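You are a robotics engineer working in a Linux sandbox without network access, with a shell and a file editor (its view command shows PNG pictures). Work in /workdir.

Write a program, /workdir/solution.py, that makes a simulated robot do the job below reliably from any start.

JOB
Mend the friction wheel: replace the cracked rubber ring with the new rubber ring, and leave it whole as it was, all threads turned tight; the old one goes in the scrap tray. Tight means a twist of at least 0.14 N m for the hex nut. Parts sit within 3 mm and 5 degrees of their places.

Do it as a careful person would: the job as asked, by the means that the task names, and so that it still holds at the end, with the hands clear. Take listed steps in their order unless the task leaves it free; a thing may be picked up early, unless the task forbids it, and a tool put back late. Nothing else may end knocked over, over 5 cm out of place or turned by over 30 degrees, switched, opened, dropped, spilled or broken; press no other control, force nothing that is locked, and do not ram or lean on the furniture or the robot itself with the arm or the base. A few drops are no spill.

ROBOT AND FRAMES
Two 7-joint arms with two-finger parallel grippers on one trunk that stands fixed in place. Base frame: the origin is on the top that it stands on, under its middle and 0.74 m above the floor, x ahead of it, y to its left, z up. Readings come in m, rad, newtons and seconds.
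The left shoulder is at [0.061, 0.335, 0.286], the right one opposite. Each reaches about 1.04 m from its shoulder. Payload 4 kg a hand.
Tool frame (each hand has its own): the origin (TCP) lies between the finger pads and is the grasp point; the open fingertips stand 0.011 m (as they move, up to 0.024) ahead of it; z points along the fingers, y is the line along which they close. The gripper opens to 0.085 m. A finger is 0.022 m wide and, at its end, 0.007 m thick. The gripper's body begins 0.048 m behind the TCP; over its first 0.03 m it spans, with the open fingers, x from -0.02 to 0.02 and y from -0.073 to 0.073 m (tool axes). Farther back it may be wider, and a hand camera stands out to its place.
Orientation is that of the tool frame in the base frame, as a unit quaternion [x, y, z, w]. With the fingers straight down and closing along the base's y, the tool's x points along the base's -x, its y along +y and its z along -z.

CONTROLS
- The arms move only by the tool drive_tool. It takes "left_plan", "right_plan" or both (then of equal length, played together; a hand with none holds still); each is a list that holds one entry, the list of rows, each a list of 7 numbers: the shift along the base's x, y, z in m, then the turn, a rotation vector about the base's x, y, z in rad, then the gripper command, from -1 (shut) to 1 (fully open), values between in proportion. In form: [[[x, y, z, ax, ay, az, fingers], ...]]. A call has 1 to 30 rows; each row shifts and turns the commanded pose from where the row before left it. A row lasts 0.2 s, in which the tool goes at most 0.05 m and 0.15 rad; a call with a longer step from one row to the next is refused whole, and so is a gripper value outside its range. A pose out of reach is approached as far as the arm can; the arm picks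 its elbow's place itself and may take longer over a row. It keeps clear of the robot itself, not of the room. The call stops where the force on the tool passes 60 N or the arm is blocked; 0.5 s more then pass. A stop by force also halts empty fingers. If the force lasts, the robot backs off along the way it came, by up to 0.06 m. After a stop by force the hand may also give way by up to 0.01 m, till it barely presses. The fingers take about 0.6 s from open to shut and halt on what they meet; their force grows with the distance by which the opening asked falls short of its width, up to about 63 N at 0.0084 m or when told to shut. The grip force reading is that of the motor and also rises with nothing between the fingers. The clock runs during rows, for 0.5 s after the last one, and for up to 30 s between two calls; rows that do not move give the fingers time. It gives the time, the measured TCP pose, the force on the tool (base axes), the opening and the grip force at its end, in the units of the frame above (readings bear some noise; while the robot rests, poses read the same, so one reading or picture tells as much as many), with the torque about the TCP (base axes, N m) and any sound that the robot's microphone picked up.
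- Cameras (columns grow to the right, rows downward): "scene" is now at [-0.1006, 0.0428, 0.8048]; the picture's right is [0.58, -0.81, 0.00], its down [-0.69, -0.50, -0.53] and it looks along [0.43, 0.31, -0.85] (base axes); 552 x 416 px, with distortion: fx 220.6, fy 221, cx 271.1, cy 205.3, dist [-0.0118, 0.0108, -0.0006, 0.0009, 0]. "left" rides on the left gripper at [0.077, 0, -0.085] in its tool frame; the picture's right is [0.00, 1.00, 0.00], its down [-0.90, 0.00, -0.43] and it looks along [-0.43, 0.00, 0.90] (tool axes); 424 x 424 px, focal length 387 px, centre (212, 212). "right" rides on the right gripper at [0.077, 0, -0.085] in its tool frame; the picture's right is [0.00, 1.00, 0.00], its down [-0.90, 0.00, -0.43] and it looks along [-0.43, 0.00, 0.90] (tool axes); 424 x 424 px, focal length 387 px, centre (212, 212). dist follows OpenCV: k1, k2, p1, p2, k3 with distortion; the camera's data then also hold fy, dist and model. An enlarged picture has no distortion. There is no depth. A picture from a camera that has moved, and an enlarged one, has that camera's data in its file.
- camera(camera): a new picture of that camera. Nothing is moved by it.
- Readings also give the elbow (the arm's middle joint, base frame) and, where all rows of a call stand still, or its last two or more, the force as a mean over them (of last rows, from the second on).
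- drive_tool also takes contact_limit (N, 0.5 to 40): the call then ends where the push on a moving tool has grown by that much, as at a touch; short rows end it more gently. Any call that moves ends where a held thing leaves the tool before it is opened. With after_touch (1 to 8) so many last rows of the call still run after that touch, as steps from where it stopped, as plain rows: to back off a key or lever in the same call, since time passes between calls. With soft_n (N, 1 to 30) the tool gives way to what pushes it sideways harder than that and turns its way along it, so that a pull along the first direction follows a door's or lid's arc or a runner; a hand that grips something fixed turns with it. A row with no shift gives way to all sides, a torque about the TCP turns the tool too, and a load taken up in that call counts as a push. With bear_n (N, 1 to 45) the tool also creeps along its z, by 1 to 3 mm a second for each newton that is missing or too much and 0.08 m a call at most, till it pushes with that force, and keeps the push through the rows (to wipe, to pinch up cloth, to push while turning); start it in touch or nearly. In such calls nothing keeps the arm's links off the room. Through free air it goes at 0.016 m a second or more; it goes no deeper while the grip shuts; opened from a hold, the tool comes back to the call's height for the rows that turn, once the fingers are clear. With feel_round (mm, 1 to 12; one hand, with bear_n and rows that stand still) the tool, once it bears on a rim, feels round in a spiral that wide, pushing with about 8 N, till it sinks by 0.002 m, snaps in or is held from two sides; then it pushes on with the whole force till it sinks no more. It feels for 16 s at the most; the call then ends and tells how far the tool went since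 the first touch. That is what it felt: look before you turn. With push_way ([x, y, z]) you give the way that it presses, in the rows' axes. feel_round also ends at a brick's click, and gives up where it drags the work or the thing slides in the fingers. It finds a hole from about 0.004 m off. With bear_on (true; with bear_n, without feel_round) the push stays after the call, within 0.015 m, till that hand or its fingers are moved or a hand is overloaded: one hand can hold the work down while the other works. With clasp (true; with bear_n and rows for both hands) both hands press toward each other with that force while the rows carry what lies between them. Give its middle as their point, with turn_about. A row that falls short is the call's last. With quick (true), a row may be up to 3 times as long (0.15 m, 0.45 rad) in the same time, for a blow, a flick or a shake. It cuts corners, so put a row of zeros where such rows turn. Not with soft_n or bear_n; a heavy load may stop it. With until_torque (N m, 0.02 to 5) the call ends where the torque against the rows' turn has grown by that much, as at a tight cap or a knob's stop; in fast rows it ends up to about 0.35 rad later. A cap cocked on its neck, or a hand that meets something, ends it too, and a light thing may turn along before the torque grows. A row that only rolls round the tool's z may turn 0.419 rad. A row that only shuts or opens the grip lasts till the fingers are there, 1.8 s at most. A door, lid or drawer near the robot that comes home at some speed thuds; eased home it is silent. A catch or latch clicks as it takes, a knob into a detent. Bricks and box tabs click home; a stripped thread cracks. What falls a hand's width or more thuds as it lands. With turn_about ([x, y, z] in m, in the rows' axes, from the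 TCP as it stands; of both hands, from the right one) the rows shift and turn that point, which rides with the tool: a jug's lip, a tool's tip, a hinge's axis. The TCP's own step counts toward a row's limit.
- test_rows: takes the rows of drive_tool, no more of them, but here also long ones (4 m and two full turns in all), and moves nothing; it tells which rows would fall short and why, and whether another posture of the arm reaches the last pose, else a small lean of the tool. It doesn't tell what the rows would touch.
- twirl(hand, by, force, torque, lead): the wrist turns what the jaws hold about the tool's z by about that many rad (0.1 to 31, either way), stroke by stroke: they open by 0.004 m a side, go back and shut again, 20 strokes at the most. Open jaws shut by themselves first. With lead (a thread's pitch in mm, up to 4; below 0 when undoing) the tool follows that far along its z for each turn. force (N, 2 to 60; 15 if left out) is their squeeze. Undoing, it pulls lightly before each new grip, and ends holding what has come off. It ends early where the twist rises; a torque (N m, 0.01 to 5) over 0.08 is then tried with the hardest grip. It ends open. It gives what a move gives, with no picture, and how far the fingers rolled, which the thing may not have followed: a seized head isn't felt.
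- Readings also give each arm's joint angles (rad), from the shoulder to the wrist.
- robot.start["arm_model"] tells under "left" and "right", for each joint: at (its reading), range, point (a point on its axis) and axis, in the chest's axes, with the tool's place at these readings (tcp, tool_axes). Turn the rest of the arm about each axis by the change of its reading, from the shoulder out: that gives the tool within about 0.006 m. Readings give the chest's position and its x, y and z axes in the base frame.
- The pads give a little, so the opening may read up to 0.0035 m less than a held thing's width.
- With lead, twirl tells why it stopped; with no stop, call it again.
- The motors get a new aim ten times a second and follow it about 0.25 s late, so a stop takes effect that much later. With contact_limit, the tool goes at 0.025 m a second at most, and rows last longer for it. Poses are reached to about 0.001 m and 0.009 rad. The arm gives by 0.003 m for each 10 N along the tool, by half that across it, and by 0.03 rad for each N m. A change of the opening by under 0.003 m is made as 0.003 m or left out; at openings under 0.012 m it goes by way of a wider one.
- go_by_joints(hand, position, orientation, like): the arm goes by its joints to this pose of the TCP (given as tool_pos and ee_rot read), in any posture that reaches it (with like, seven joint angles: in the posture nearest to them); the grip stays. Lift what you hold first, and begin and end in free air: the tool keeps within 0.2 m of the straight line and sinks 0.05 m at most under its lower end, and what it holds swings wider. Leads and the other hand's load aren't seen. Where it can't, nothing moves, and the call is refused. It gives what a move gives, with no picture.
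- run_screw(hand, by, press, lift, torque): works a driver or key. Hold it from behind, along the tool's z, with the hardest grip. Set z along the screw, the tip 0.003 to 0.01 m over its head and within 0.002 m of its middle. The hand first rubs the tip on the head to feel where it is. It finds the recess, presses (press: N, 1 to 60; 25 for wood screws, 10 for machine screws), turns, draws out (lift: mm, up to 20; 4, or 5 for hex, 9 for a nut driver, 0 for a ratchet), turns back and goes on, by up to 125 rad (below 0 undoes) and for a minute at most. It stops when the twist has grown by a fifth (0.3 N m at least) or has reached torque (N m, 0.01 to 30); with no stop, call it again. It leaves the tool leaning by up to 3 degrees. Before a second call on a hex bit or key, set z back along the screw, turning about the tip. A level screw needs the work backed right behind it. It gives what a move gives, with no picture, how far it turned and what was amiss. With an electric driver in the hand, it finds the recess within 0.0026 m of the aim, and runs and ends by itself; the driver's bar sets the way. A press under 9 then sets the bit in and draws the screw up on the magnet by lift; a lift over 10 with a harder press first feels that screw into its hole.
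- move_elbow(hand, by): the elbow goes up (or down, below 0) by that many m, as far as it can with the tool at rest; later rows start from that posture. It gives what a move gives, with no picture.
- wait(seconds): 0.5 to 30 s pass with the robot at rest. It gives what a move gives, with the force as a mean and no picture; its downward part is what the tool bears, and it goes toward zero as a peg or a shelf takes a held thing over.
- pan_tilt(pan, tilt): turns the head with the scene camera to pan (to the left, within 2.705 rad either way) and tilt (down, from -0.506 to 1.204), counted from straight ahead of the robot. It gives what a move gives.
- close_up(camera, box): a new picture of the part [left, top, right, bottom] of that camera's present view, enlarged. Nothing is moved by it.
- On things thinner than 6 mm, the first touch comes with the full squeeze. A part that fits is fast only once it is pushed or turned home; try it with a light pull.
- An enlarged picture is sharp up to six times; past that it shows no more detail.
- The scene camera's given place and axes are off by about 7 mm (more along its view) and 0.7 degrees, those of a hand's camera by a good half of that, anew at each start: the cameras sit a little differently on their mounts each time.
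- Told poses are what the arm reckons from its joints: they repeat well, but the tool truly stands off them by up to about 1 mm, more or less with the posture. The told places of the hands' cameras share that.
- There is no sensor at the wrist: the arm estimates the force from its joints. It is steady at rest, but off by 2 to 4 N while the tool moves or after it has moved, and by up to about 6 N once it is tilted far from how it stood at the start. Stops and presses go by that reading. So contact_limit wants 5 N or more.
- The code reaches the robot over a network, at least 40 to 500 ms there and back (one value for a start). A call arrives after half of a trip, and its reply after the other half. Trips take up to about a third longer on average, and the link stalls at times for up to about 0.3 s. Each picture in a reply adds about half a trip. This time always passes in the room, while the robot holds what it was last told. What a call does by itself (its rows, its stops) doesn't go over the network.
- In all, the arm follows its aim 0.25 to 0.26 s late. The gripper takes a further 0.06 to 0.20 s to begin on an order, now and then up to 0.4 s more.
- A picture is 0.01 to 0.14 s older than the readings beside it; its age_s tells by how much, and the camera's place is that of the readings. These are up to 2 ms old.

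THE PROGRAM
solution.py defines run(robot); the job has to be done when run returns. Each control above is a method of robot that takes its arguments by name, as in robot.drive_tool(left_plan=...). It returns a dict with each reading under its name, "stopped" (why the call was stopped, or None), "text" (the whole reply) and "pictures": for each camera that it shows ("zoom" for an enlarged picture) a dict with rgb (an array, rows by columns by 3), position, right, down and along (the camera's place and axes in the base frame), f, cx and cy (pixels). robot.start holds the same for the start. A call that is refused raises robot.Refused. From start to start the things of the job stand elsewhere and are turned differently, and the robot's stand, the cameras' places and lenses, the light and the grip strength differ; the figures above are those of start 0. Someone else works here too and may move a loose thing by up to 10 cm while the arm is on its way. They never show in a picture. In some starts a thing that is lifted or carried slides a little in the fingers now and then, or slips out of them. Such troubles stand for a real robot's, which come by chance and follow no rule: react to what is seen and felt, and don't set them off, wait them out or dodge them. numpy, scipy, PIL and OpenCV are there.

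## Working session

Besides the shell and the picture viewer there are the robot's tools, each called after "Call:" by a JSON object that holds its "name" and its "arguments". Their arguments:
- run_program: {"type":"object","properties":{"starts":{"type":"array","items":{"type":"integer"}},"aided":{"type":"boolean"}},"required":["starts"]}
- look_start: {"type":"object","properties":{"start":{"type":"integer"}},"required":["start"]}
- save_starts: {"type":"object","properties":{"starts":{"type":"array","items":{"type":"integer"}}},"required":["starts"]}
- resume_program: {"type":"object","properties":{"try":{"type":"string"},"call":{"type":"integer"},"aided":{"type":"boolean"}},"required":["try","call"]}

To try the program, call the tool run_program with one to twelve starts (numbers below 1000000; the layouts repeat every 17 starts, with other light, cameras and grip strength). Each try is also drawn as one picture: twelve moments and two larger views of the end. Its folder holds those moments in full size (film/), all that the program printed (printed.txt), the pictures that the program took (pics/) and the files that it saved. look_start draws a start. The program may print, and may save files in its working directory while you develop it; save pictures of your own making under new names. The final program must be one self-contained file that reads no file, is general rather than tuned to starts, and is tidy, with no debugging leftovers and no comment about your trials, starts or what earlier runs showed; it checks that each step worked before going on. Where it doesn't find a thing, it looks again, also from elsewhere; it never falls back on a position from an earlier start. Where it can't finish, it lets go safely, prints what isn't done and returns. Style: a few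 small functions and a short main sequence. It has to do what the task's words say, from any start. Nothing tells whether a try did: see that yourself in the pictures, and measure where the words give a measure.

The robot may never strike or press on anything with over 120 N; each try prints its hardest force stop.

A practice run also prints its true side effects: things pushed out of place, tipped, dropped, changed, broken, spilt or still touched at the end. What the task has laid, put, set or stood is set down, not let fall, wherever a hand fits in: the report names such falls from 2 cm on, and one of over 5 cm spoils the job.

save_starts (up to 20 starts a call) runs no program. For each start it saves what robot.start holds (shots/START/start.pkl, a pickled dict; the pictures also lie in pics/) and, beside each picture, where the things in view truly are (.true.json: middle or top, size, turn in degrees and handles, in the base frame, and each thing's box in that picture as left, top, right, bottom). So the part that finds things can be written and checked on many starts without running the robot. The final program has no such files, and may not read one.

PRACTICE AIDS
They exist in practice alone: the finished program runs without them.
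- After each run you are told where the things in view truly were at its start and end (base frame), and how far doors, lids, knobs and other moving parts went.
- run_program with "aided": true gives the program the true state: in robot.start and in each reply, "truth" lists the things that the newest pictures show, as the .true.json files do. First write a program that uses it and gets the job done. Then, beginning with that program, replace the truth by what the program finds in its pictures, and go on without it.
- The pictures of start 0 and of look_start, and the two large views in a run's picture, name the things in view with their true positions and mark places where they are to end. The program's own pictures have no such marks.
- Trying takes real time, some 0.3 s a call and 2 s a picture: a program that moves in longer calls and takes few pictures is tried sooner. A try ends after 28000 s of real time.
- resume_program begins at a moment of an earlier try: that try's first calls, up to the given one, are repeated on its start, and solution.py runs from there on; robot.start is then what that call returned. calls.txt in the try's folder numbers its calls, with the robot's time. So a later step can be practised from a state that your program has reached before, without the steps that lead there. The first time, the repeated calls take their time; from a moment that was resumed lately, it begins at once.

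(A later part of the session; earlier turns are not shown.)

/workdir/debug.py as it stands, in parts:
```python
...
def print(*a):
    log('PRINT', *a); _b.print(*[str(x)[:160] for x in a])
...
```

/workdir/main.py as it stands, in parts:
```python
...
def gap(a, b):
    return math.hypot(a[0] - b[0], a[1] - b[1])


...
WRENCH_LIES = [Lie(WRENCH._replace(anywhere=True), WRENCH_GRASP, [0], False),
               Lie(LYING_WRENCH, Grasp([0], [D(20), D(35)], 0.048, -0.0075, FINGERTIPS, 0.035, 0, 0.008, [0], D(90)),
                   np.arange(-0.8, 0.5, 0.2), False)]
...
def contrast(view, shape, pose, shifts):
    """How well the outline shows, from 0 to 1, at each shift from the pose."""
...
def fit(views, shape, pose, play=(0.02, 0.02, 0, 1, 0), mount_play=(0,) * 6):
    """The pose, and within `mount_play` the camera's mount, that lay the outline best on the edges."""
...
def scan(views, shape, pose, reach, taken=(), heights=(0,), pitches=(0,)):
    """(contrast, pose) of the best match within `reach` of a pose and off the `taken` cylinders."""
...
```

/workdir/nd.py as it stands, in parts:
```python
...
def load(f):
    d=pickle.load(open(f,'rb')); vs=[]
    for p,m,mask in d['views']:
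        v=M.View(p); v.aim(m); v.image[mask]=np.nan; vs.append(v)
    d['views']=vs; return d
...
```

```bash
cd /workdir && for s in 44; do echo == $s; awk '/PRINT/{p=1} p{print NR": "$0}' runs/038_start$s/log.txt | grep "FALLEN.*close\|PRINT\|<< choose\|<< take\|<< put\|sight" | cut -c1-190 | head -70; done;  echo == 17; awk '/PRINT/{p=1} p{print NR": "$0}' runs/038_start17/log.txt | head -50 | cut -c1-200; cat fv.py ft.py
```

```text
== 44
84: PRINT Trying again: the left arm stopped: INJECTED: the held thing left the tool
102: FALLEN 3 wrench lie0 close 0.72 [ 0.2803  0.0037 -0.003 ] [59.  0.] 0s [([0.281, 0.002, 0.051], -121.0, 0)]
103: FALLEN 4 wrench lie1 close 0.46 [0.2229 0.0388 0.0273] [-31. -45.] 6s [([0.281, 0.002, 0.051], -121.0, 0)]
106: << choose_grip  right wrench  -> (0.0000 0.4363 [ 0.2803  0.0037 -0.003 ] y59 l25)
112: << take  right wrench 0.0000 0.4363 [ 0.2803  0.0037 -0.003 ] y59 l25 -> True
118: << put  right  -> -0.0030
122: << sight  wrench  -> True [ 0.2795 -0.0007  0.      1.0365  0.    ]
127: << choose_grip  left wrench  -> (3.1416 0.4363 [ 0.2795 -0.0007  0.    ] y-121 l25)
131: << sight  wrench  -> True [0.2812 0.0012 0.     1.0384 0.    ]
135: << take  left wrench 3.1416 0.4363 [ 0.2795 -0.0007  0.    ] y-121 l25 -> True
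139: << put  left  -> 0.0000
153: << put  left  -> -0.0007
158: PRINT Trying again: the left arm reaches no place for the wrench
165: << put  left  -> 0.0001
169: << sight  wrench  -> True [ 0.2814 -0.0003  0.     -4.1946  0.    ]
172: << choose_grip  left wrench  -> None
177: << choose_grip  right wrench  -> (0.0000 0.4363 [ 0.2814 -0.0003  0.    ] y120 l25)
181: << sight  wrench  -> True [ 0.2819 -0.0017  0.     -4.1851  0.    ]
185: << take  right wrench 0.0000 0.4363 [ 0.2814 -0.0003  0.    ] y120 l25 -> True
191: << put  right  -> -0.0002
195: << sight  wrench  -> True [0.2768 0.001  0.     1.0436 0.    ]
200: << choose_grip  left wrench  -> (0.0000 0.4363 [0.2768 0.001  0.    ] y60 l25)
204: << sight  wrench  -> True [0.2779 0.0017 0.     1.038  0.    ]
208: << take  left wrench 0.0000 0.4363 [0.2768 0.001  0.    ] y60 l25 -> True
210: PRINT Trying again: the left arm stopped: INJECTED: the held thing left the tool
228: FALLEN 7 wrench lie0 close 0.17 [ 0.1842 -0.0569  0.0107] [-42.   0.] 0s [([0.217, -0.085, 0.009], 120.0, 91)]
229: FALLEN 8 wrench lie1 close 0.60 [ 0.2563 -0.0606  0.0429] [-150.   21.] 8s [([0.217, -0.085, 0.009], 120.0, 91)]
252: FALLEN 15 wrench lie0 close 0.21 [ 0.1849 -0.0585  0.0094] [-43.   0.] 0s [([0.217, -0.085, 0.009], 120.0, 91)]
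253: FALLEN 16 wrench lie1 close 0.60 [ 0.2557 -0.0608  0.0447] [-150.   22.] 6s [([0.217, -0.085, 0.009], 120.0, 91)]
264: FALLEN 19 wrench lie0 close 0.17 [ 0.1837 -0.0626  0.0052] [-29.   0.] 0s [([0.217, -0.085, 0.009], 120.0, 91)]
265: FALLEN 20 wrench lie1 close 0.61 [ 0.2559 -0.0608  0.0444] [-150.   22.] 8s [([0.217, -0.085, 0.009], 120.0, 91)]
276: FALLEN 23 wrench lie0 close 0.20 [ 0.184  -0.0587  0.0109] [-32.   0.] 0s [([0.217, -0.085, 0.009], 120.0, 91)]
277: FALLEN 24 wrench lie1 close 0.61 [ 0.256  -0.0607  0.044 ] [-150.   22.] 8s [([0.217, -0.085, 0.009], 120.0, 91)]
288: FALLEN 27 wrench lie0 close 0.20 [ 0.1926 -0.0727 -0.001 ] [-35.   0.] 0s [([0.217, -0.085, 0.009], 120.0, 91)]
289: FALLEN 28 wrench lie1 close 0.60 [ 0.2581 -0.0598  0.0353] [-150.   17.] 8s [([0.217, -0.085, 0.009], 120.0, 91)]
293: << sight  wrench  0.6000 -> False
295: << sight  wrench  0.6000 -> True [ 0.1634 -0.1044  0.     -1.0206  0.    ]
302: << choose_grip  left wrench  -> None
306: << choose_grip  right wrench  -> (3.1416 0.4363 [ 0.1634 -0.1044  0.    ] y122 l25)
310: << sight  wrench  -> True [ 0.1303 -0.0434  0.     -0.8245  0.    ]
311: << take  right wrench 3.1416 0.4363 [ 0.1634 -0.1044  0.    ] y122 l25 -> False
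315: << choose_grip  left wrench  -> (0.0000 0.4363 [ 0.1303 -0.0434  0.    ] y-47 l25)
319: << sight  wrench  -> False
320: << take  left wrench 0.0000 0.4363 [ 0.1303 -0.0434  0.    ] y-47 l25 -> False
341: FALLEN 33 wrench lie0 close 0.32 [ 0.1579 -0.1267  0.0023] [-89.   0.] 0s [([0.217, -0.085, 0.009], 120.0, 91)]
342: FALLEN 34 wrench lie1 close 0.67 [ 0.2611 -0.0572  0.016 ] [-150.    4.] 8s [([0.217, -0.085, 0.009], 120.0, 91)]
345: << choose_grip  right wrench  -> None
351: << choose_grip  left wrench  -> (0 0.3491 [ 0.2611 -0.0572  0.016 ] y-150 l24)
358: PRINT Trying again: the grip on the wrench failed
377: FALLEN 37 wrench lie0 close 0.23 [ 0.1548 -0.0882  0.0251] [2. 0.] 0s [([0.217, -0.085, 0.009], 120.0, 91)]
378: FALLEN 38 wrench lie1 close 0.60 [ 0.2558 -0.0607  0.0451] [-150.   22.] 8s [([0.217, -0.085, 0.009], 120.0, 91)]
401: FALLEN 45 wrench lie0 close 0.28 [ 0.1796 -0.0838  0.0711] [2. 0.] 0s [([0.217, -0.085, 0.009], 120.0, 91)]
402: FALLEN 46 wrench lie1 close 0.60 [ 0.2558 -0.0609  0.0441] [-150.   22.] 6s [([0.217, -0.085, 0.009], 120.0, 91)]
413: FALLEN 49 wrench lie0 close 0.25 [ 0.1769 -0.0838  0.0711] [3. 0.] 0s [([0.217, -0.085, 0.009], 120.0, 91)]
414: FALLEN 50 wrench lie1 close 0.60 [ 0.2564 -0.0605  0.0439] [-150.   21.] 6s [([0.217, -0.085, 0.009], 120.0, 91)]
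425: FALLEN 53 wrench lie0 close 0.25 [ 0.1778 -0.0826  0.0716] [2. 0.] 0s [([0.217, -0.085, 0.009], 120.0, 91)]
426: FALLEN 54 wrench lie1 close 0.59 [ 0.2564 -0.0603  0.0435] [-150.   21.] 6s [([0.217, -0.085, 0.009], 120.0, 91)]
437: FALLEN 57 wrench lie0 close 0.20 [ 0.1779 -0.0592  0.0044] [-40.   0.] 0s [([0.217, -0.085, 0.009], 120.0, 91)]
438: FALLEN 58 wrench lie1 close 0.63 [ 0.2599 -0.059   0.0306] [-151.   13.] 6s [([0.217, -0.085, 0.009], 120.0, 91)]
442: << sight  wrench  0.6000 -> False
444: << sight  wrench  0.6000 -> True [ 0.1613 -0.1041  0.006  -4.168   0.    ]
451: << choose_grip  left wrench  -> None
455: << choose_grip  right wrench  -> (0.0000 0.4363 [ 0.1613 -0.1041  0.006 ] y121 l25)
459: << sight  wrench  -> True [ 0.1281 -0.0421  0.006  -3.9367  0.    ]
460: << take  right wrench 0.0000 0.4363 [ 0.1613 -0.1041  0.006 ] y121 l25 -> False
461: PRINT FAILED the work on the wrench keeps going wrong
== 17
58: PRINT Trying again: the left arm stopped: INJECTED: the held thing left the tool
59: >> recover  wrench t=79
60:    #45 drive l t=82 tip [0.2494 0.3248 0.211 ] y-25 l25 w0.0082 g0 F [-1  0  0] q [-0.2  0.2 -0.5  0.1]  
61: << recover  wrench -> None
62: >> search  wrench t=82
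63: >> park  left t=82
64:    #46 drive l t=87 tip [0.1957 0.6693 0.1698] y0 l-0 w0.0850 g0 F [ 0 -1  0] q [-1.2  0.3  0.   1.2]  
65: << park  left -> None
66:    #48 drive r t=93 tip [0.2589 0.3207 0.1911] y33 l-0 w0.0850 g0 F [ 1  2 -1] q [ 1.3  1.1  0.3 -0.6]  
67:    #49 camera right ('socket ', [0.368, 0.397, 0.009], -59.0, 91)
68:    #51 drive r t=97 tip [0.2594 0.3205 0.1919] y114 l0 w0.0850 g0 F [-1  2 -2] q [1.3 1.1 0.1 0.7]  
69:    #52 camera right
70: FALLEN 1 wrench lie0 far 0.43 [0.2215 0.3011 0.0433] [68.  0.] 1s [([0.368, 0.397, 0.009], -59.0, 91)]
71: FALLEN 2 wrench lie1 far 0.33 [0.1511 0.3416 0.0034] [-99. -38.] 31s [([0.073, 0.467, 0.057], 85.0, 0)]
72:    #54 drive r t=132 tip [0.2792 0.3194 0.1901] y130 l4 w0.0850 g0 F [-2  1 -2] q [1.3 1.2 1.2 1. ]  
73: PRINT Trying again: the right arm stopped: out of reach
74: >> recover  wrench t=132
75:    #55 drive r t=133 tip [0.2788 0.3187 0.1911] y130 l4 w0.0850 g0 F [-1  2 -2] q [1.3 1.2 1.2 1. ]  
76: << recover  wrench -> None
77: >> search  wrench t=133
78:    #57 drive r t=137 tip [0.2581 0.3201 0.192 ] y33 l0 w0.0850 g0 F [-1  1 -2] q [ 1.5  1.3  1.9 -0.5]  
79:    #58 camera right
80:    #60 drive r t=141 tip [0.2598 0.3203 0.1925] y113 l0 w0.0850 g0 F [ 1 -1 -1] q [1.5 1.3 2.  0.9]  
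81:    #61 camera right
82: FALLEN 3 wrench lie0 far 0.43 [0.221  0.3005 0.04  ] [64.  0.] 1s [([0.368, 0.397, 0.009], -59.0, 91)]
83: FALLEN 4 wrench lie1 far 0.34 [0.2401 0.3413 0.0572] [172. -34.] 25s [([0.368, 0.397, 0.009], -59.0, 91)]
84:    #63 drive r t=169 tip [0.2772 0.3195 0.191 ] y127 l4 w0.0850 g0 F [ 0  0 -2] q [1.3 1.2 2.  1. ]  
85: PRINT Trying again: the right arm stopped: out of reach
86: >> recover  wrench t=169
87:    #64 drive r t=170 tip [0.2763 0.319  0.1953] y127 l3 w0.0850 g0 F [-1 -1 -1] q [1.3 1.2 2.  1. ]  
88: << recover  wrench -> None
89: >> search  wrench t=170
90:    #66 drive r t=174 tip [0.2592 0.3204 0.1926] y33 l-0 w0.0850 g0 F [ 2  0 -1] q [ 1.5  1.3  2.2 -0.5]  
91:    #67 camera right
92:    #69 drive r t=178 tip [0.2595 0.3208 0.192 ] y113 l0 w0.0850 g0 F [-1  1 -2] q [1.5 1.3 2.2 0.9]  
93:    #70 camera right
94: FALLEN 5 wrench lie0 far 0.41 [0.2211 0.3011 0.0443] [66.  0.] 1s [([0.368, 0.397, 0.009], -59.0, 91)]
95: FALLEN 6 wrench lie1 far 0.35 [0.2397 0.3418 0.0566] [172. -34.] 25s [([0.368, 0.397, 0.009], -59.0, 91)]
96:    #72 drive r t=205 tip [0.2755 0.3198 0.1914] y127 l3 w0.0850 g0 F [-1  2  1] q [1.3 1.2 2.1 1. ]  
97: PRINT Trying again: the right arm stopped: out of reach
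98: >> recover  wrench t=205
99:    #73 drive r t=207 tip [0.2747 0.3183 0.2025] y127 l3 w0.0850 g0 F [0 2 0] q [1.3 1.2 2.1 1. ]  
100: << recover  wrench -> None
101: >> search  wrench t=207
102:    #75 drive r t=211 tip [0.2597 0.3206 0.1922] y33 l-0 w0.0850 g0 F [0 2 0] q [ 1.5  1.3  2.2 -0.5]  
103:    #76 camera right
104:    #78 drive r t=214 tip [0.2577 0.3201 0.192 ] y113 l0 w0.0850 g0 F [ 2  1 -1] q [1.5 1.3 2.2 0.9]  
105:    #79 camera right
106: FALLEN 7 wrench lie0 far 0.41 [0.2203 0.2998 0.0406] [65.  0.] 1s [([0.368, 0.397, 0.009], -59.0, 91)]
107: FALLEN 8 wrench lie1 far 0.33 [0.151  0.3419 0.0033] [-99. -38.] 31s [([0.368, 0.397, 0.009], -59.0, 91)]
import sys,numpy as np,cv2,ft,main as M
from PIL import Image
rows=[]
for f in sys.argv[1:]:
    r,n=f.split(':'); d=ft.load(f'runs/{r}/fallen_{n}.pkl'); found=[];lab=f
    for lie in d['lies']:
        s,p,_=M.locate_fallen(d['views'],lie,d['point'],d.get('reach',0.11),d['taken']); found.append((lie.shape,p)); lab+=f' {s:.2f}'
        print(f,round(s,2),p[:3],np.degrees(p[3:]).round())
    t=min(d['truth'],key=lambda t:M.gap(t['centre'],d['point'])) if d['truth'] else None
    if t: print('   truth',t['centre'],t['yaw'],t['tilt'])
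    rows.append(ft.draw(d['views'],found,lab,(np.array(t['centre']),60) if t and 'nut' in d['name'] else None))
while len(rows)%2: rows.append(rows[0]*0)
Image.fromarray(np.vstack([np.hstack(rows[i:i+2]) for i in range(0,len(rows),2)])).save('/tmp/m.png')
import json,sys,time,pickle,numpy as np,cv2
from PIL import Image
import main as M
np.set_printoptions(precision=4,suppress=True,linewidth=200)
def fromfile(f):
    j=json.load(open(f[:-4]+'.json')); p={k:(np.array(v) if isinstance(v,list) else v) for k,v in j.items()}; p['rgb']=np.array(Image.open(f).convert('RGB'))
    return M.View(p)
def load(f):
    d=pickle.load(open(f,'rb')); vs=[]
    for p,m,mask in d['views']:
        v=M.View(p); v.aim(m); v.image[mask]=np.nan; vs.append(v)
    d['views']=vs; d['lies']={'ring':M.RING_LIES,'plate':M.PLATE_LIES,'nut':M.NUT_LIES,'wrench':M.WRENCH_LIES}[d['name'].split()[-1]]
    return d
def draw(views,found,label='',crop=None):
    ims=[]
    for v in views:
        im=cv2.resize(v.picture['rgb'].astype(np.uint8),None,fx=2,fy=2,interpolation=cv2.INTER_CUBIC)
        for (shape,pose),col in zip(found,[(255,0,255),(0,255,0)]):
            for x,y in (v.project(M.outline(v,shape,pose)[0])+0.25)*2: cv2.circle(im,(int(x),int(y)),1 if crop else 3,col,-1)
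        if crop:
            c=(v.project(crop[0])*2).astype(int); h=crop[1]; im=np.pad(im,((2000,2000),(2000,2000),(0,0)))[max(c[1]+2000-h,0):c[1]+2000+h,max(c[0]+2000-h,0):c[0]+2000+h]
        im=cv2.resize(im,(330,330),interpolation=cv2.INTER_AREA) if im.size else np.zeros((330,330,3),np.uint8); ims.append(im)
    im=np.hstack(ims); cv2.putText(im,label,(3,14),0,0.45,(255,255,0),1); return im
if __name__=='__main__':
    P='runs/027_start44/pics/'
    vs=[fromfile(P+f) for f in ('107_left.png','111_left.png')]
    for lie in M.WRENCH_LIES:
        t=time.time(); print(M.locate_fallen(vs,lie,np.array([0.225,0.047]),[]),time.time()-t)
    P='runs/026_start34/pics/'
    vs=[fromfile(P+f) for f in ('357_left.png','392_left.png')]
    t=time.time(); print(M.locate_fallen(vs,M.RING_LIES[0],np.array([0.2,0.28]),[]),time.time()-t)
    vs=[fromfile(P+f) for f in ('331_right.png','364_left.png')]
    for lie in M.NUT_LIES:
        t=time.time(); print(M.locate_fallen(vs,lie,np.array([0.3,0.2]),[]),time.time()-t)
```

```bash
cd /workdir && ls runs/038_start18/fallen_* | head -3; python3 fv.py 038_start18:3 038_start44:7 038_start44:33 038_start29:11 038_start17:1 038_start29:1
```

```text
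runs/038_start18/fallen_1.pkl
runs/038_start18/fallen_101.pkl
runs/038_start18/fallen_103.pkl
038_start18:3 0.23 [ 0.234  -0.1352  0.0074] [-0.  0.]
038_start18:3 0.42 [ 0.2236 -0.1684  0.033 ] [90. 26.]
   truth [0.228, -0.133, 0.029] 1.0 110
038_start44:7 0.17 [ 0.1842 -0.0569  0.0107] [-42.   0.]
038_start44:7 0.6 [ 0.2563 -0.0606  0.0429] [-150.   21.]
   truth [0.217, -0.085, 0.009] 120.0 91
038_start44:33 0.32 [ 0.1579 -0.1267  0.0023] [-89.   0.]
038_start44:33 0.67 [ 0.2611 -0.0572  0.016 ] [-150.    4.]
   truth [0.217, -0.085, 0.009] 120.0 91
038_start29:11 0.17 [ 0.0034 -0.2094  0.0246] [33.  0.]
038_start29:11 0.56 [ 0.029  -0.2811  0.0413] [64. 21.]
   truth [0.049, -0.239, 0.009] 155.0 91
038_start17:1 0.43 [0.2215 0.3011 0.0433] [68.  0.]
038_start17:1 0.33 [0.1511 0.3416 0.0034] [-99. -38.]
   truth [0.368, 0.397, 0.009] -59.0 91
038_start29:1 0.0 [ 0.1808 -0.2137 -0.0145] [40.  0.]
038_start29:1 0.32 [ 0.1607 -0.2823  0.0631] [113.  22.]
   truth [0.049, -0.239, 0.009] 155.0 91
```

View /tmp/m.png

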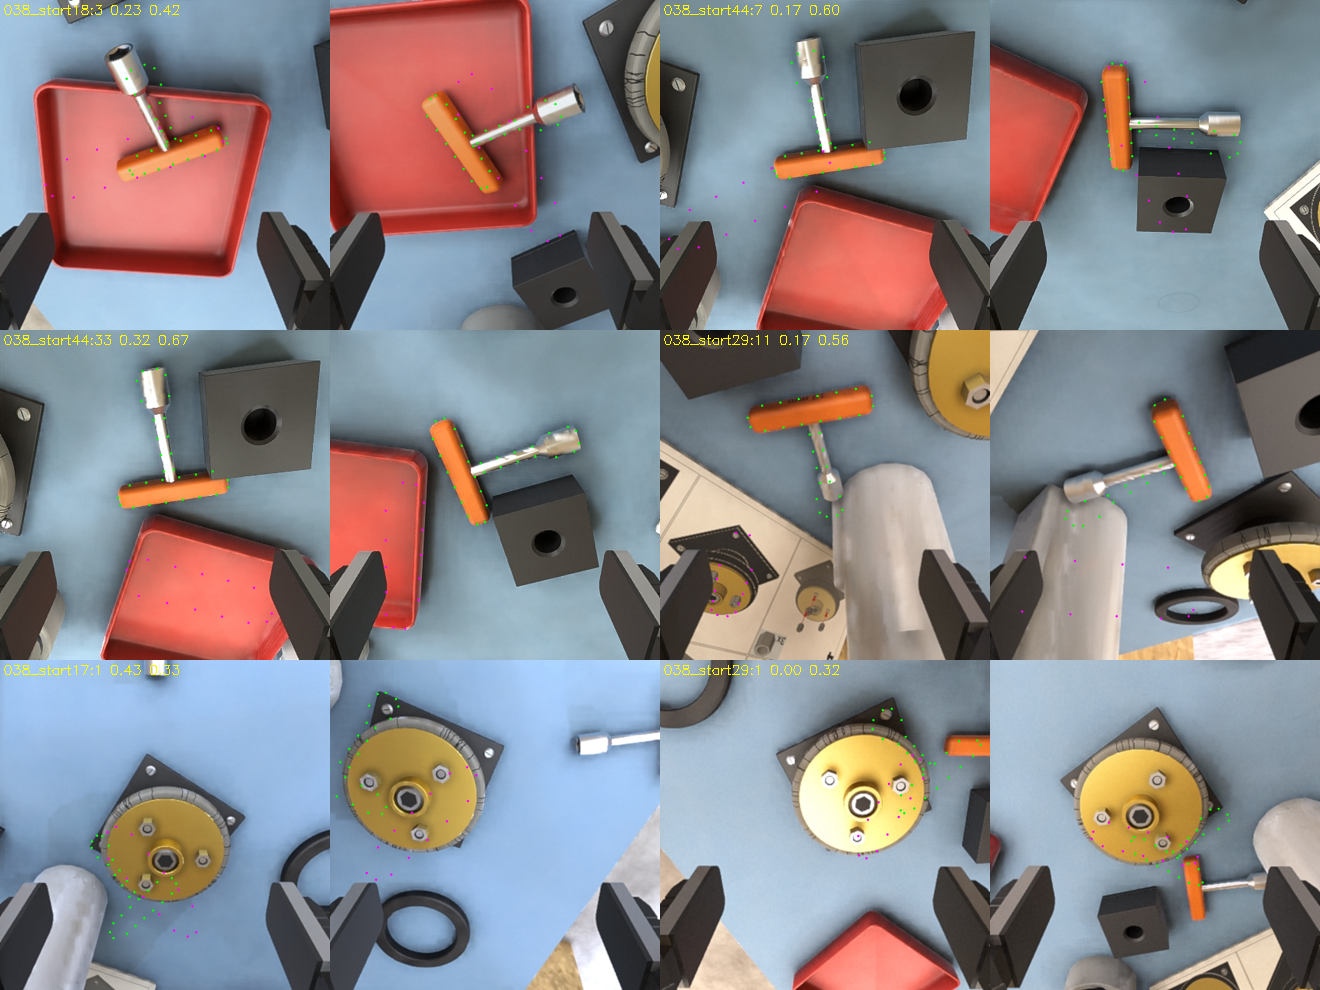

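```bash
cd /workdir && cat > we.py <<'E'
import sys,glob,pickle,numpy as np,main as M,ft,cv2
from multiprocessing import Pool
cv2.setNumThreads(1)
TIP={'038_start18':(0.228,-0.179,0.047,91,21),'038_start44':(0.261,-0.0595,0.010,-150,1),'038_start29':(0.027,-0.286,0.01,65,1),'038_start17':(0.324,0.371,0.01,31,1)}
def cases():
    out=[]
    for r,t in TIP.items():
        seen=set()
        for f in sorted(glob.glob(f'runs/{r}/fallen_*.pkl'),key=lambda f:int(f.split('_')[-1][:-4])):
            d=pickle.load(open(f,'rb')); key=(d['reach']>0.1,*np.round(d['point'][:2]/0.03))
            if key in seen or not d['truth'] or d['truth'][-1]['tilt']<45: continue
            seen.add(key)
            if M.gap(d['point'],t)<0.12: out.append((f,t))
    return out
def one(a):
    f,t=a; d=ft.load(f); lie=M.WRENCH_LIES[1]
    pose=np.r_[t[:3],np.radians(t[3:])]
    p=M.scan(d['views'],lie.shape,pose*(1,1,1,1,0),0.012,(),(-0.012,0,0.012),[pose[4]-0.1,pose[4]+0.1])[1]
    p=M.fit(d['views'],lie.shape,p,(0.02,0.02,0.02,1,0.3))
    return f[5:],d['reach']>0.1,[round(float(M.contrast(v,lie.shape,p,np.zeros((1,3)))[0]),2) for v in d['views']],p[:3],np.degrees(p[3:]).round()
if __name__=='__main__':
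    with Pool(2) as P:
        for r in P.map(one,cases()): print(*r)
E
python3 we.py; grep -h "FALLEN.*wrench lie1" runs/03[78]*/log.txt | awk '{print $5,$6}' | sort | uniq -c | awk '$3>0.42'|tr '\n' ';'
```

```text
038_start18/fallen_1.pkl True [0.57, 0.61] [ 0.2289 -0.1828  0.042 ] [91. 18.]
038_start18/fallen_3.pkl False [0.61, 0.66] [ 0.2295 -0.18    0.0489] [91. 23.]
038_start18/fallen_7.pkl True [0.64, 0.68] [ 0.2287 -0.1801  0.0474] [91. 22.]
038_start18/fallen_11.pkl True [0.61, 0.64] [ 0.2304 -0.1797  0.047 ] [91. 23.]
038_start18/fallen_21.pkl True [0.53, 0.16] [ 0.2314 -0.1798  0.0532] [93. 24.]
038_start18/fallen_23.pkl True [0.22, 0.6] [ 0.225  -0.1847  0.0427] [89. 17.]
038_start18/fallen_25.pkl True [0.63, 0.66] [ 0.2286 -0.1796  0.0481] [91. 23.]
038_start18/fallen_29.pkl True [0.58, 0.69] [ 0.2307 -0.1802  0.0467] [91. 22.]
038_start18/fallen_85.pkl True [0.63, 0.66] [ 0.2286 -0.1797  0.0477] [91. 23.]
038_start44/fallen_5.pkl True [0.65, 0.71] [ 0.2598 -0.0583  0.0112] [-150.    3.]
038_start44/fallen_7.pkl False [0.66, 0.7] [ 0.2612 -0.057   0.0163] [-150.    4.]
038_start44/fallen_17.pkl True [0.71, 0.74] [ 0.2613 -0.0577  0.0168] [-150.    5.]
038_start44/fallen_21.pkl True [0.6, 0.73] [ 0.2606 -0.057   0.0146] [-150.    4.]
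038_start44/fallen_25.pkl True [0.56, 0.63] [ 0.2592 -0.0565  0.0134] [-150.    4.]
038_start44/fallen_31.pkl True [0.65, 0.72] [ 0.2599 -0.0576  0.0111] [-150.    2.]
038_start29/fallen_9.pkl True [0.71, 0.72] [ 0.0268 -0.2864  0.0141] [64.  4.]
038_start29/fallen_11.pkl False [0.71, 0.67] [ 0.0275 -0.2864  0.0134] [65.  3.]
038_start17/fallen_1.pkl True [0.1, 0.54] [0.3259 0.3703 0.0173] [27. 15.]
      2 close 0.43;      3 close 0.44;      4 close 0.45;      1 close 0.46;      1 close 0.48;      2 close 0.50;      2 close 0.51;      1 close 0.52;      1 close 0.54;      2 close 0.56;      1 close 0.59;      6 close 0.60;      2 close 0.61;      2 close 0.63;      1 close 0.67;      1 far 0.43;      2 far 0.44;      4 far 0.45;      2 far 0.47;      1 far 0.49;      1 far 0.51;      1 far 0.52;      2 far 0.54;      1 far 0.58;      2 far 0.59;      1 far 0.60;      1 far 0.61;      2 far 0.62;      2 far 0.63;      5 far 0.64;      1 far 0.65;      1 far 0.66;      2 far 0.67;      4 far 0.68;      3 far 0.69;      2 far 0.71;      1 far 0.72;      1 far 0.76;
```

```bash
cd /workdir && sed -n 343,360p runs/038_start44/log.txt | cut -c1-230; grep -n -B8 -A3 "was blocked" runs/038_start29/log.txt | cut -c1-220 | head -30; sed -n 153,159p runs/038_start44/log.txt | cut -c1-220; grep -h "FALLEN.* close" runs/03[67]*/log.txt | grep "ring\|plate" | cut -c8-150
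```

```text
<< search  wrench -> None
<< spots wrench ['right', 'left'] 6 [0.28 0.   0.  ]
<< choose_grip  right wrench  -> None
<< spots wrench ['left', 'left'] 6 [0.28 0.   0.  ]
>> park  right t=796
   #253 drive r t=810 tip [ 0.3509 -0.335   0.1696] y0 l0 w0.0851 g0 F [1 1 0] q [-0.8  0.2 -0.9 -0.2]  
   #254 go_by r t=812 tip [ 0.3506 -0.3347  0.1703] y-0 l0 w0.0851 g0 F [ 1  0 -1] q [-0.4  0.1 -0.5 -0.1]  
<< park  right -> None
<< choose_grip  left wrench  -> (0 0.3491 [ 0.2611 -0.0572  0.016 ] y-150 l24)
>> take  left wrench 0 0.3491 [ 0.2611 -0.0572  0.016 ] y-150 l24 t=812
   #257 drive l t=819 tip [ 0.22   -0.0812  0.1434] y-150 l24 w0.0356 g0 F [1 0 1] q [ 1.1  0.7 -0.6  0.6]  
   #258 drive l t=826 tip [ 0.2605 -0.0569  0.0192] y-150 l24 w0.0356 g0 F [ 1 -1  1] q [ 1.2  0.9 -0.5  0.4] contact_limit=7 stopped in row 30 (left hand): the force on the tool changed by as muc
   #259 drive l t=827 tip [ 0.2615 -0.0568  0.0222] y-151 l24 w0.0353 g0 F [-1  1 -1] q [ 1.2  0.9 -0.5  0.5]  
   #260 drive l t=828 tip [ 0.2604 -0.0568  0.0218] y-149 l24 w0.0356 g0 F [0 0 1] q [ 1.2  0.9 -0.5  0.4] contact_limit=7 stopped in row 5 (left hand): the force on the tool changed by as much
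   #261 drive l t=829 tip [ 0.2605 -0.0566  0.0219] y-150 l24 w0.0353 g0 F [ 0  1 -2] q [ 1.2  0.9 -0.5  0.5]  
PRINT Trying again: the grip on the wrench failed
>> recover  wrench t=829
   #262 drive l t=831 tip [ 0.2199 -0.0815  0.0661] y-150 l24 w0.0432 g0 F [ 0 -1 -2] q [ 1.1  0.8 -0.5  0.5]  
380-<< choose_grip  right wrench  -> (3.1416 0.4363 [-0.0012 -0.1586  0.    ] y154 l25)
381->> take  right wrench 3.1416 0.4363 [-0.0012 -0.1586  0.    ] y154 l25 t=873
382-   #316 drive r t=875 tip [ 0.0079 -0.1626  0.1267] y154 l25 w0.0399 g0 F [ 1 -2  2] q [ 1.4  0.6 -1.2 -0.3]  
383-   #317 camera right
384-<< sight  wrench  -> True [-0.0345 -0.1565  0.     -0.0807  0.    ]
385-<< take  right wrench 3.1416 0.4363 [-0.0012 -0.1586  0.    ] y154 l25 -> False
386-<< choose_grip  right wrench  -> (3.1416 0.4363 [-0.0345 -0.1565  0.    ] y175 l25)
387->> take  right wrench 3.1416 0.4363 [-0.0345 -0.1565  0.    ] y175 l25 t=875
388:   #320 drive r t=877 tip [ 0.0016 -0.1593  0.1266] y159 l25 w0.0399 g0 F [ 1 -2  2] q [ 1.4  0.6 -1.2 -0.3]  stopped in row 4 (right hand): the arm was blocked (hand on something 
389:PRINT Trying again: the right arm stopped: stopped in row 4 (right hand): the arm was blocked (hand on something outside); the commanded pose is now the measured one
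390-PRINT FAILED the work on the wrench keeps going wrong
391-   #321 drive r t=879 tip [ 0.0011 -0.1596  0.1766] y159 l25 w0.0479 g0 F [ 0 -1  0] q [ 1.3  0.5 -1.3 -0.2]  
392->> park  right t=879
<< put  left  -> -0.0007
   #111 drive l t=274 tip [0.1309 0.0421 0.0517] y-55 l25 w0.0157 g64 F [-1  1  1] q [ 0.9  0.6 -0.4 -0.4] bear_n=8 
   #112 drive l t=277 tip [0.1304 0.0411 0.0505] y-20 l25 w0.0157 g64 F [-2  0  8] q [ 0.8  0.5 -0.3 -0.6] bear_n=8 
   #113 drive l t=278 tip [0.1324 0.0428 0.0673] y-20 l25 w0.0157 g63 F [-1  0 -2] q [ 0.8  0.5 -0.3 -0.7] contact_limit=20 
<< break_loose  left 2 -> True
PRINT Trying again: the left arm reaches no place for the wrench
>> recover  wrench t=278
14 cracked ring lie0 close 0.73 [0.1544 0.0729 0.0349] [5. 1.] 2s [([0.15, 0.07, 0.04], -90.0, 0)]
2 new ring lie0 close 0.70 [ 0.2929 -0.5995 -0.0006] [-14.   1.] 2s [([0.292, -0.599, 0.007], 106.0, 0)]
4 new ring lie0 close 0.71 [ 0.2819 -0.5656 -0.0003] [-17.   1.] 2s [([0.281, -0.565, 0.007], 126.0, 0)]
6 side plate lie0 close 0.73 [ 0.3433  0.2473 -0.0008] [-75.   1.] 2s [([0.343, 0.248, 0.009], -30.0, 0)]
8 side plate lie0 close 0.73 [ 0.343   0.2472 -0.0007] [-75.   0.] 1s [([0.342, 0.248, 0.009], -30.0, 0)]
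10 side plate lie0 close 0.74 [ 0.3212  0.1799 -0.0004] [-143.    0.] 2s [([0.321, 0.181, 0.009], -57.0, 0)]
6 cracked ring lie0 close 0.81 [ 0.277  -0.1829  0.0201] [87. 15.] 2s [([0.276, -0.179, 0.026], 40.0, 15)]
8 cracked ring lie0 close 0.86 [ 0.2911 -0.1573  0.0058] [22. -1.] 2s [([0.29, -0.155, 0.011], -7.0, 0)]
10 side plate lie0 close 0.75 [0.3016 0.1177 0.0001] [ 5. -0.] 2s [([0.3, 0.119, 0.009], 84.0, 0)]
12 side plate lie0 close 0.76 [0.301  0.1178 0.    ] [-138.    1.] 2s [([0.299, 0.12, 0.009], 81.0, 0)]
14 side plate lie0 close 0.76 [ 0.2592 -0.0909  0.0254] [-75.   8.] 2s [([0.258, -0.09, 0.033], 125.0, 8)]
10 new ring lie0 close 0.71 [ 0.2632 -0.3222  0.0044] [-66.   6.] 2s [([0.264, -0.322, 0.012], 132.0, 4)]
2 side plate lie0 close 0.80 [0.2019 0.2784 0.0471] [ 0. -0.] 2s [([0.2, 0.28, 0.056], 90.0, 0)]
```

```bash
cd /workdir && cat > sc.py <<'E'
import numpy as np,main as M,sights,sys,glob,re,json
from PIL import Image
out=[]
for pat in ('032*','03[678]*'):
    for f,v,p in sights.cases(pat,'wrench'):
        if p is None: continue
        s,q=M.scan([v],M.WRENCH,p,0.012); s2=M.contrast(v,M.WRENCH,p,np.zeros((1,3)))[0]
        out.append((round(float(s),2),round(float(s2),2),f[5:],p[:3]))
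out.sort(key=lambda o:o[0])
for o in out: 
    if o[0]>0.3 and o[0]<0.85: print(*o)
print(len(out))
E
python3 sc.py | head -70; cat vtest4.py | head -40
```

```text
0.38 0.31 038_start18/pics/563_left.png [ 0.2352 -0.0102  0.    ]
0.4 0.36 038_start18/pics/434_left.png [ 0.2267 -0.0046  0.    ]
0.43 0.36 038_start18/pics/309_right.png [ 0.2291 -0.2292  0.    ]
0.45 0.41 038_start18/pics/705_right.png [ 0.3189 -0.0833  0.006 ]
0.46 0.41 038_start18/pics/630_right.png [ 0.317  -0.0449  0.    ]
0.48 0.28 038_start29/pics/357_right.png [-0.0345 -0.1565  0.    ]
0.5 0.5 038_start18/pics/502_right.png [ 0.3178 -0.0485  0.    ]
0.5 0.46 038_start18/pics/634_right.png [ 0.2531 -0.1422  0.006 ]
0.5 0.43 038_start29/pics/235_right.png [ 0.1882 -0.1781  0.    ]
0.5 0.41 038_start29/pics/239_right.png [ 0.2215 -0.1801  0.    ]
0.52 0.41 036_start40/pics/042_left.png [0.0072 0.2153 0.006 ]
0.52 0.29 038_start18/pics/174_right.png [ 0.1906 -0.2513  0.    ]
0.55 0.55 038_start18/pics/709_right.png [ 0.2572 -0.1561  0.006 ]
0.56 0.56 038_start29/pics/227_right.png [ 0.1658 -0.1983  0.    ]
0.62 0.61 038_start29/pics/231_right.png [ 0.2131 -0.1948  0.    ]
0.69 0.69 038_start44/pics/110_right.png [ 0.2795 -0.0007  0.    ]
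0.7 0.7 037_start29/pics/200_right.png [ 0.3609 -0.2408  0.    ]
0.71 0.39 038_start29/pics/353_right.png [-0.0012 -0.1586  0.    ]
0.72 0.35 038_start44/pics/393_right.png [ 0.1281 -0.0421  0.006 ]
0.73 0.73 032_start32/pics/043_right.png [ 0.0757 -0.1653  0.006 ]
0.73 0.73 038_start44/pics/067_right.png [ 0.278  -0.0003  0.    ]
0.74 0.74 038_start29/pics/072_right.png [ 0.3593 -0.2418  0.    ]
0.74 0.34 038_start44/pics/266_right.png [ 0.1303 -0.0434  0.    ]
0.75 0.2 036_start23/pics/043_left.png [0.009  0.1913 0.006 ]
0.75 0.75 037_start29/pics/207_right.png [ 0.3609 -0.2407  0.    ]
0.75 0.75 038_start44/pics/161_right.png [0.2768 0.001  0.    ]
0.77 0.25 032_start23/pics/044_left.png [0.009  0.1913 0.006 ]
0.77 0.77 037_start44/pics/143_right.png [0.2784 0.0007 0.    ]
0.77 0.2 038_start23/pics/043_left.png [0.009  0.1913 0.006 ]
0.79 0.79 038_start44/pics/146_left.png [ 0.2814 -0.0003  0.    ]
0.81 0.81 032_start25/pics/041_right.png [ 0.1057 -0.1817  0.006 ]
0.81 0.76 038_start29/pics/068_right.png [ 0.3591 -0.2416  0.    ]
0.81 0.81 038_start44/pics/167_left.png [0.2779 0.0017 0.    ]
0.83 0.83 037_start25/pics/042_right.png [ 0.1062 -0.1816  0.006 ]
0.84 0.84 032_start19/pics/055_right.png [ 0.0752 -0.1676  0.006 ]
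0.84 0.84 032_start22/pics/044_right.png [ 0.0694 -0.1856  0.006 ]
0.84 0.84 037_start22/pics/044_right.png [ 0.0693 -0.1852  0.006 ]
118
from vtest import *
import json,glob
from PIL import Image
def pv(f):
    p={k:np.array(v) if isinstance(v,list) else v for k,v in json.load(open(f[:-4]+'.json')).items()}; p['rgb']=np.array(Image.open(f).convert('RGB')); return View(p)
OLD=Shape('old',0.006,0,0.063,0.014,rim(STEEL,0.063,0.002,0.012),rim(STEEL,-0.046,0.002,0.012))
SCR=Shape('scr',0.006,0,0.063,0.014,rim((-2,2,0),0.063,0.002,0.012),rim((-2,2,0),-0.046,0.002,0.012))
ims=[]
for f,sh,c,z,r in (('018_start12/pics/108_left.png',NUT,(0.315,-0.11),0,0.1),('018_start12/pics/161_left.png',NUT,(0.27,-0.11),0,0.02),('018_start12/pics/209_left.png',NUT,(0.225,-0.11),0,0.02),('018_start12/pics/221_left.png',PLATE,(0.33,-0.22),0,0.1),
   ('020_start12/pics/243_left.png',SCR,(0.288,0.053),0.004,0.03),('020_start12/pics/267_left.png',RING,(0.2,-0.22),0.033,0.03),('020_start12/pics/258_left.png',RING,(0.3,-0.4),0.03,0.06),('018_start12/pics/216_left.png',PLATE,(0.2,-0.22),0.075,0.03)):
    v=pv('runs/'+f); p,sc=search(v,sh,np.r_[c,z,0,0,0],r); q,_=fit([v],sh,p)
    print(f,'%.2f %.2f'%(sc,contrast(v,sh,q,np.zeros((1,3)),sh.grain/2)[0]),q[:3],math.degrees(q[3])); ims.append(draw(v,sh,q,1))
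cv2.imwrite('pics/m.png',np.vstack([np.hstack(ims[k:k+4]) for k in range(0,len(ims),4)])[...,::-1])
```

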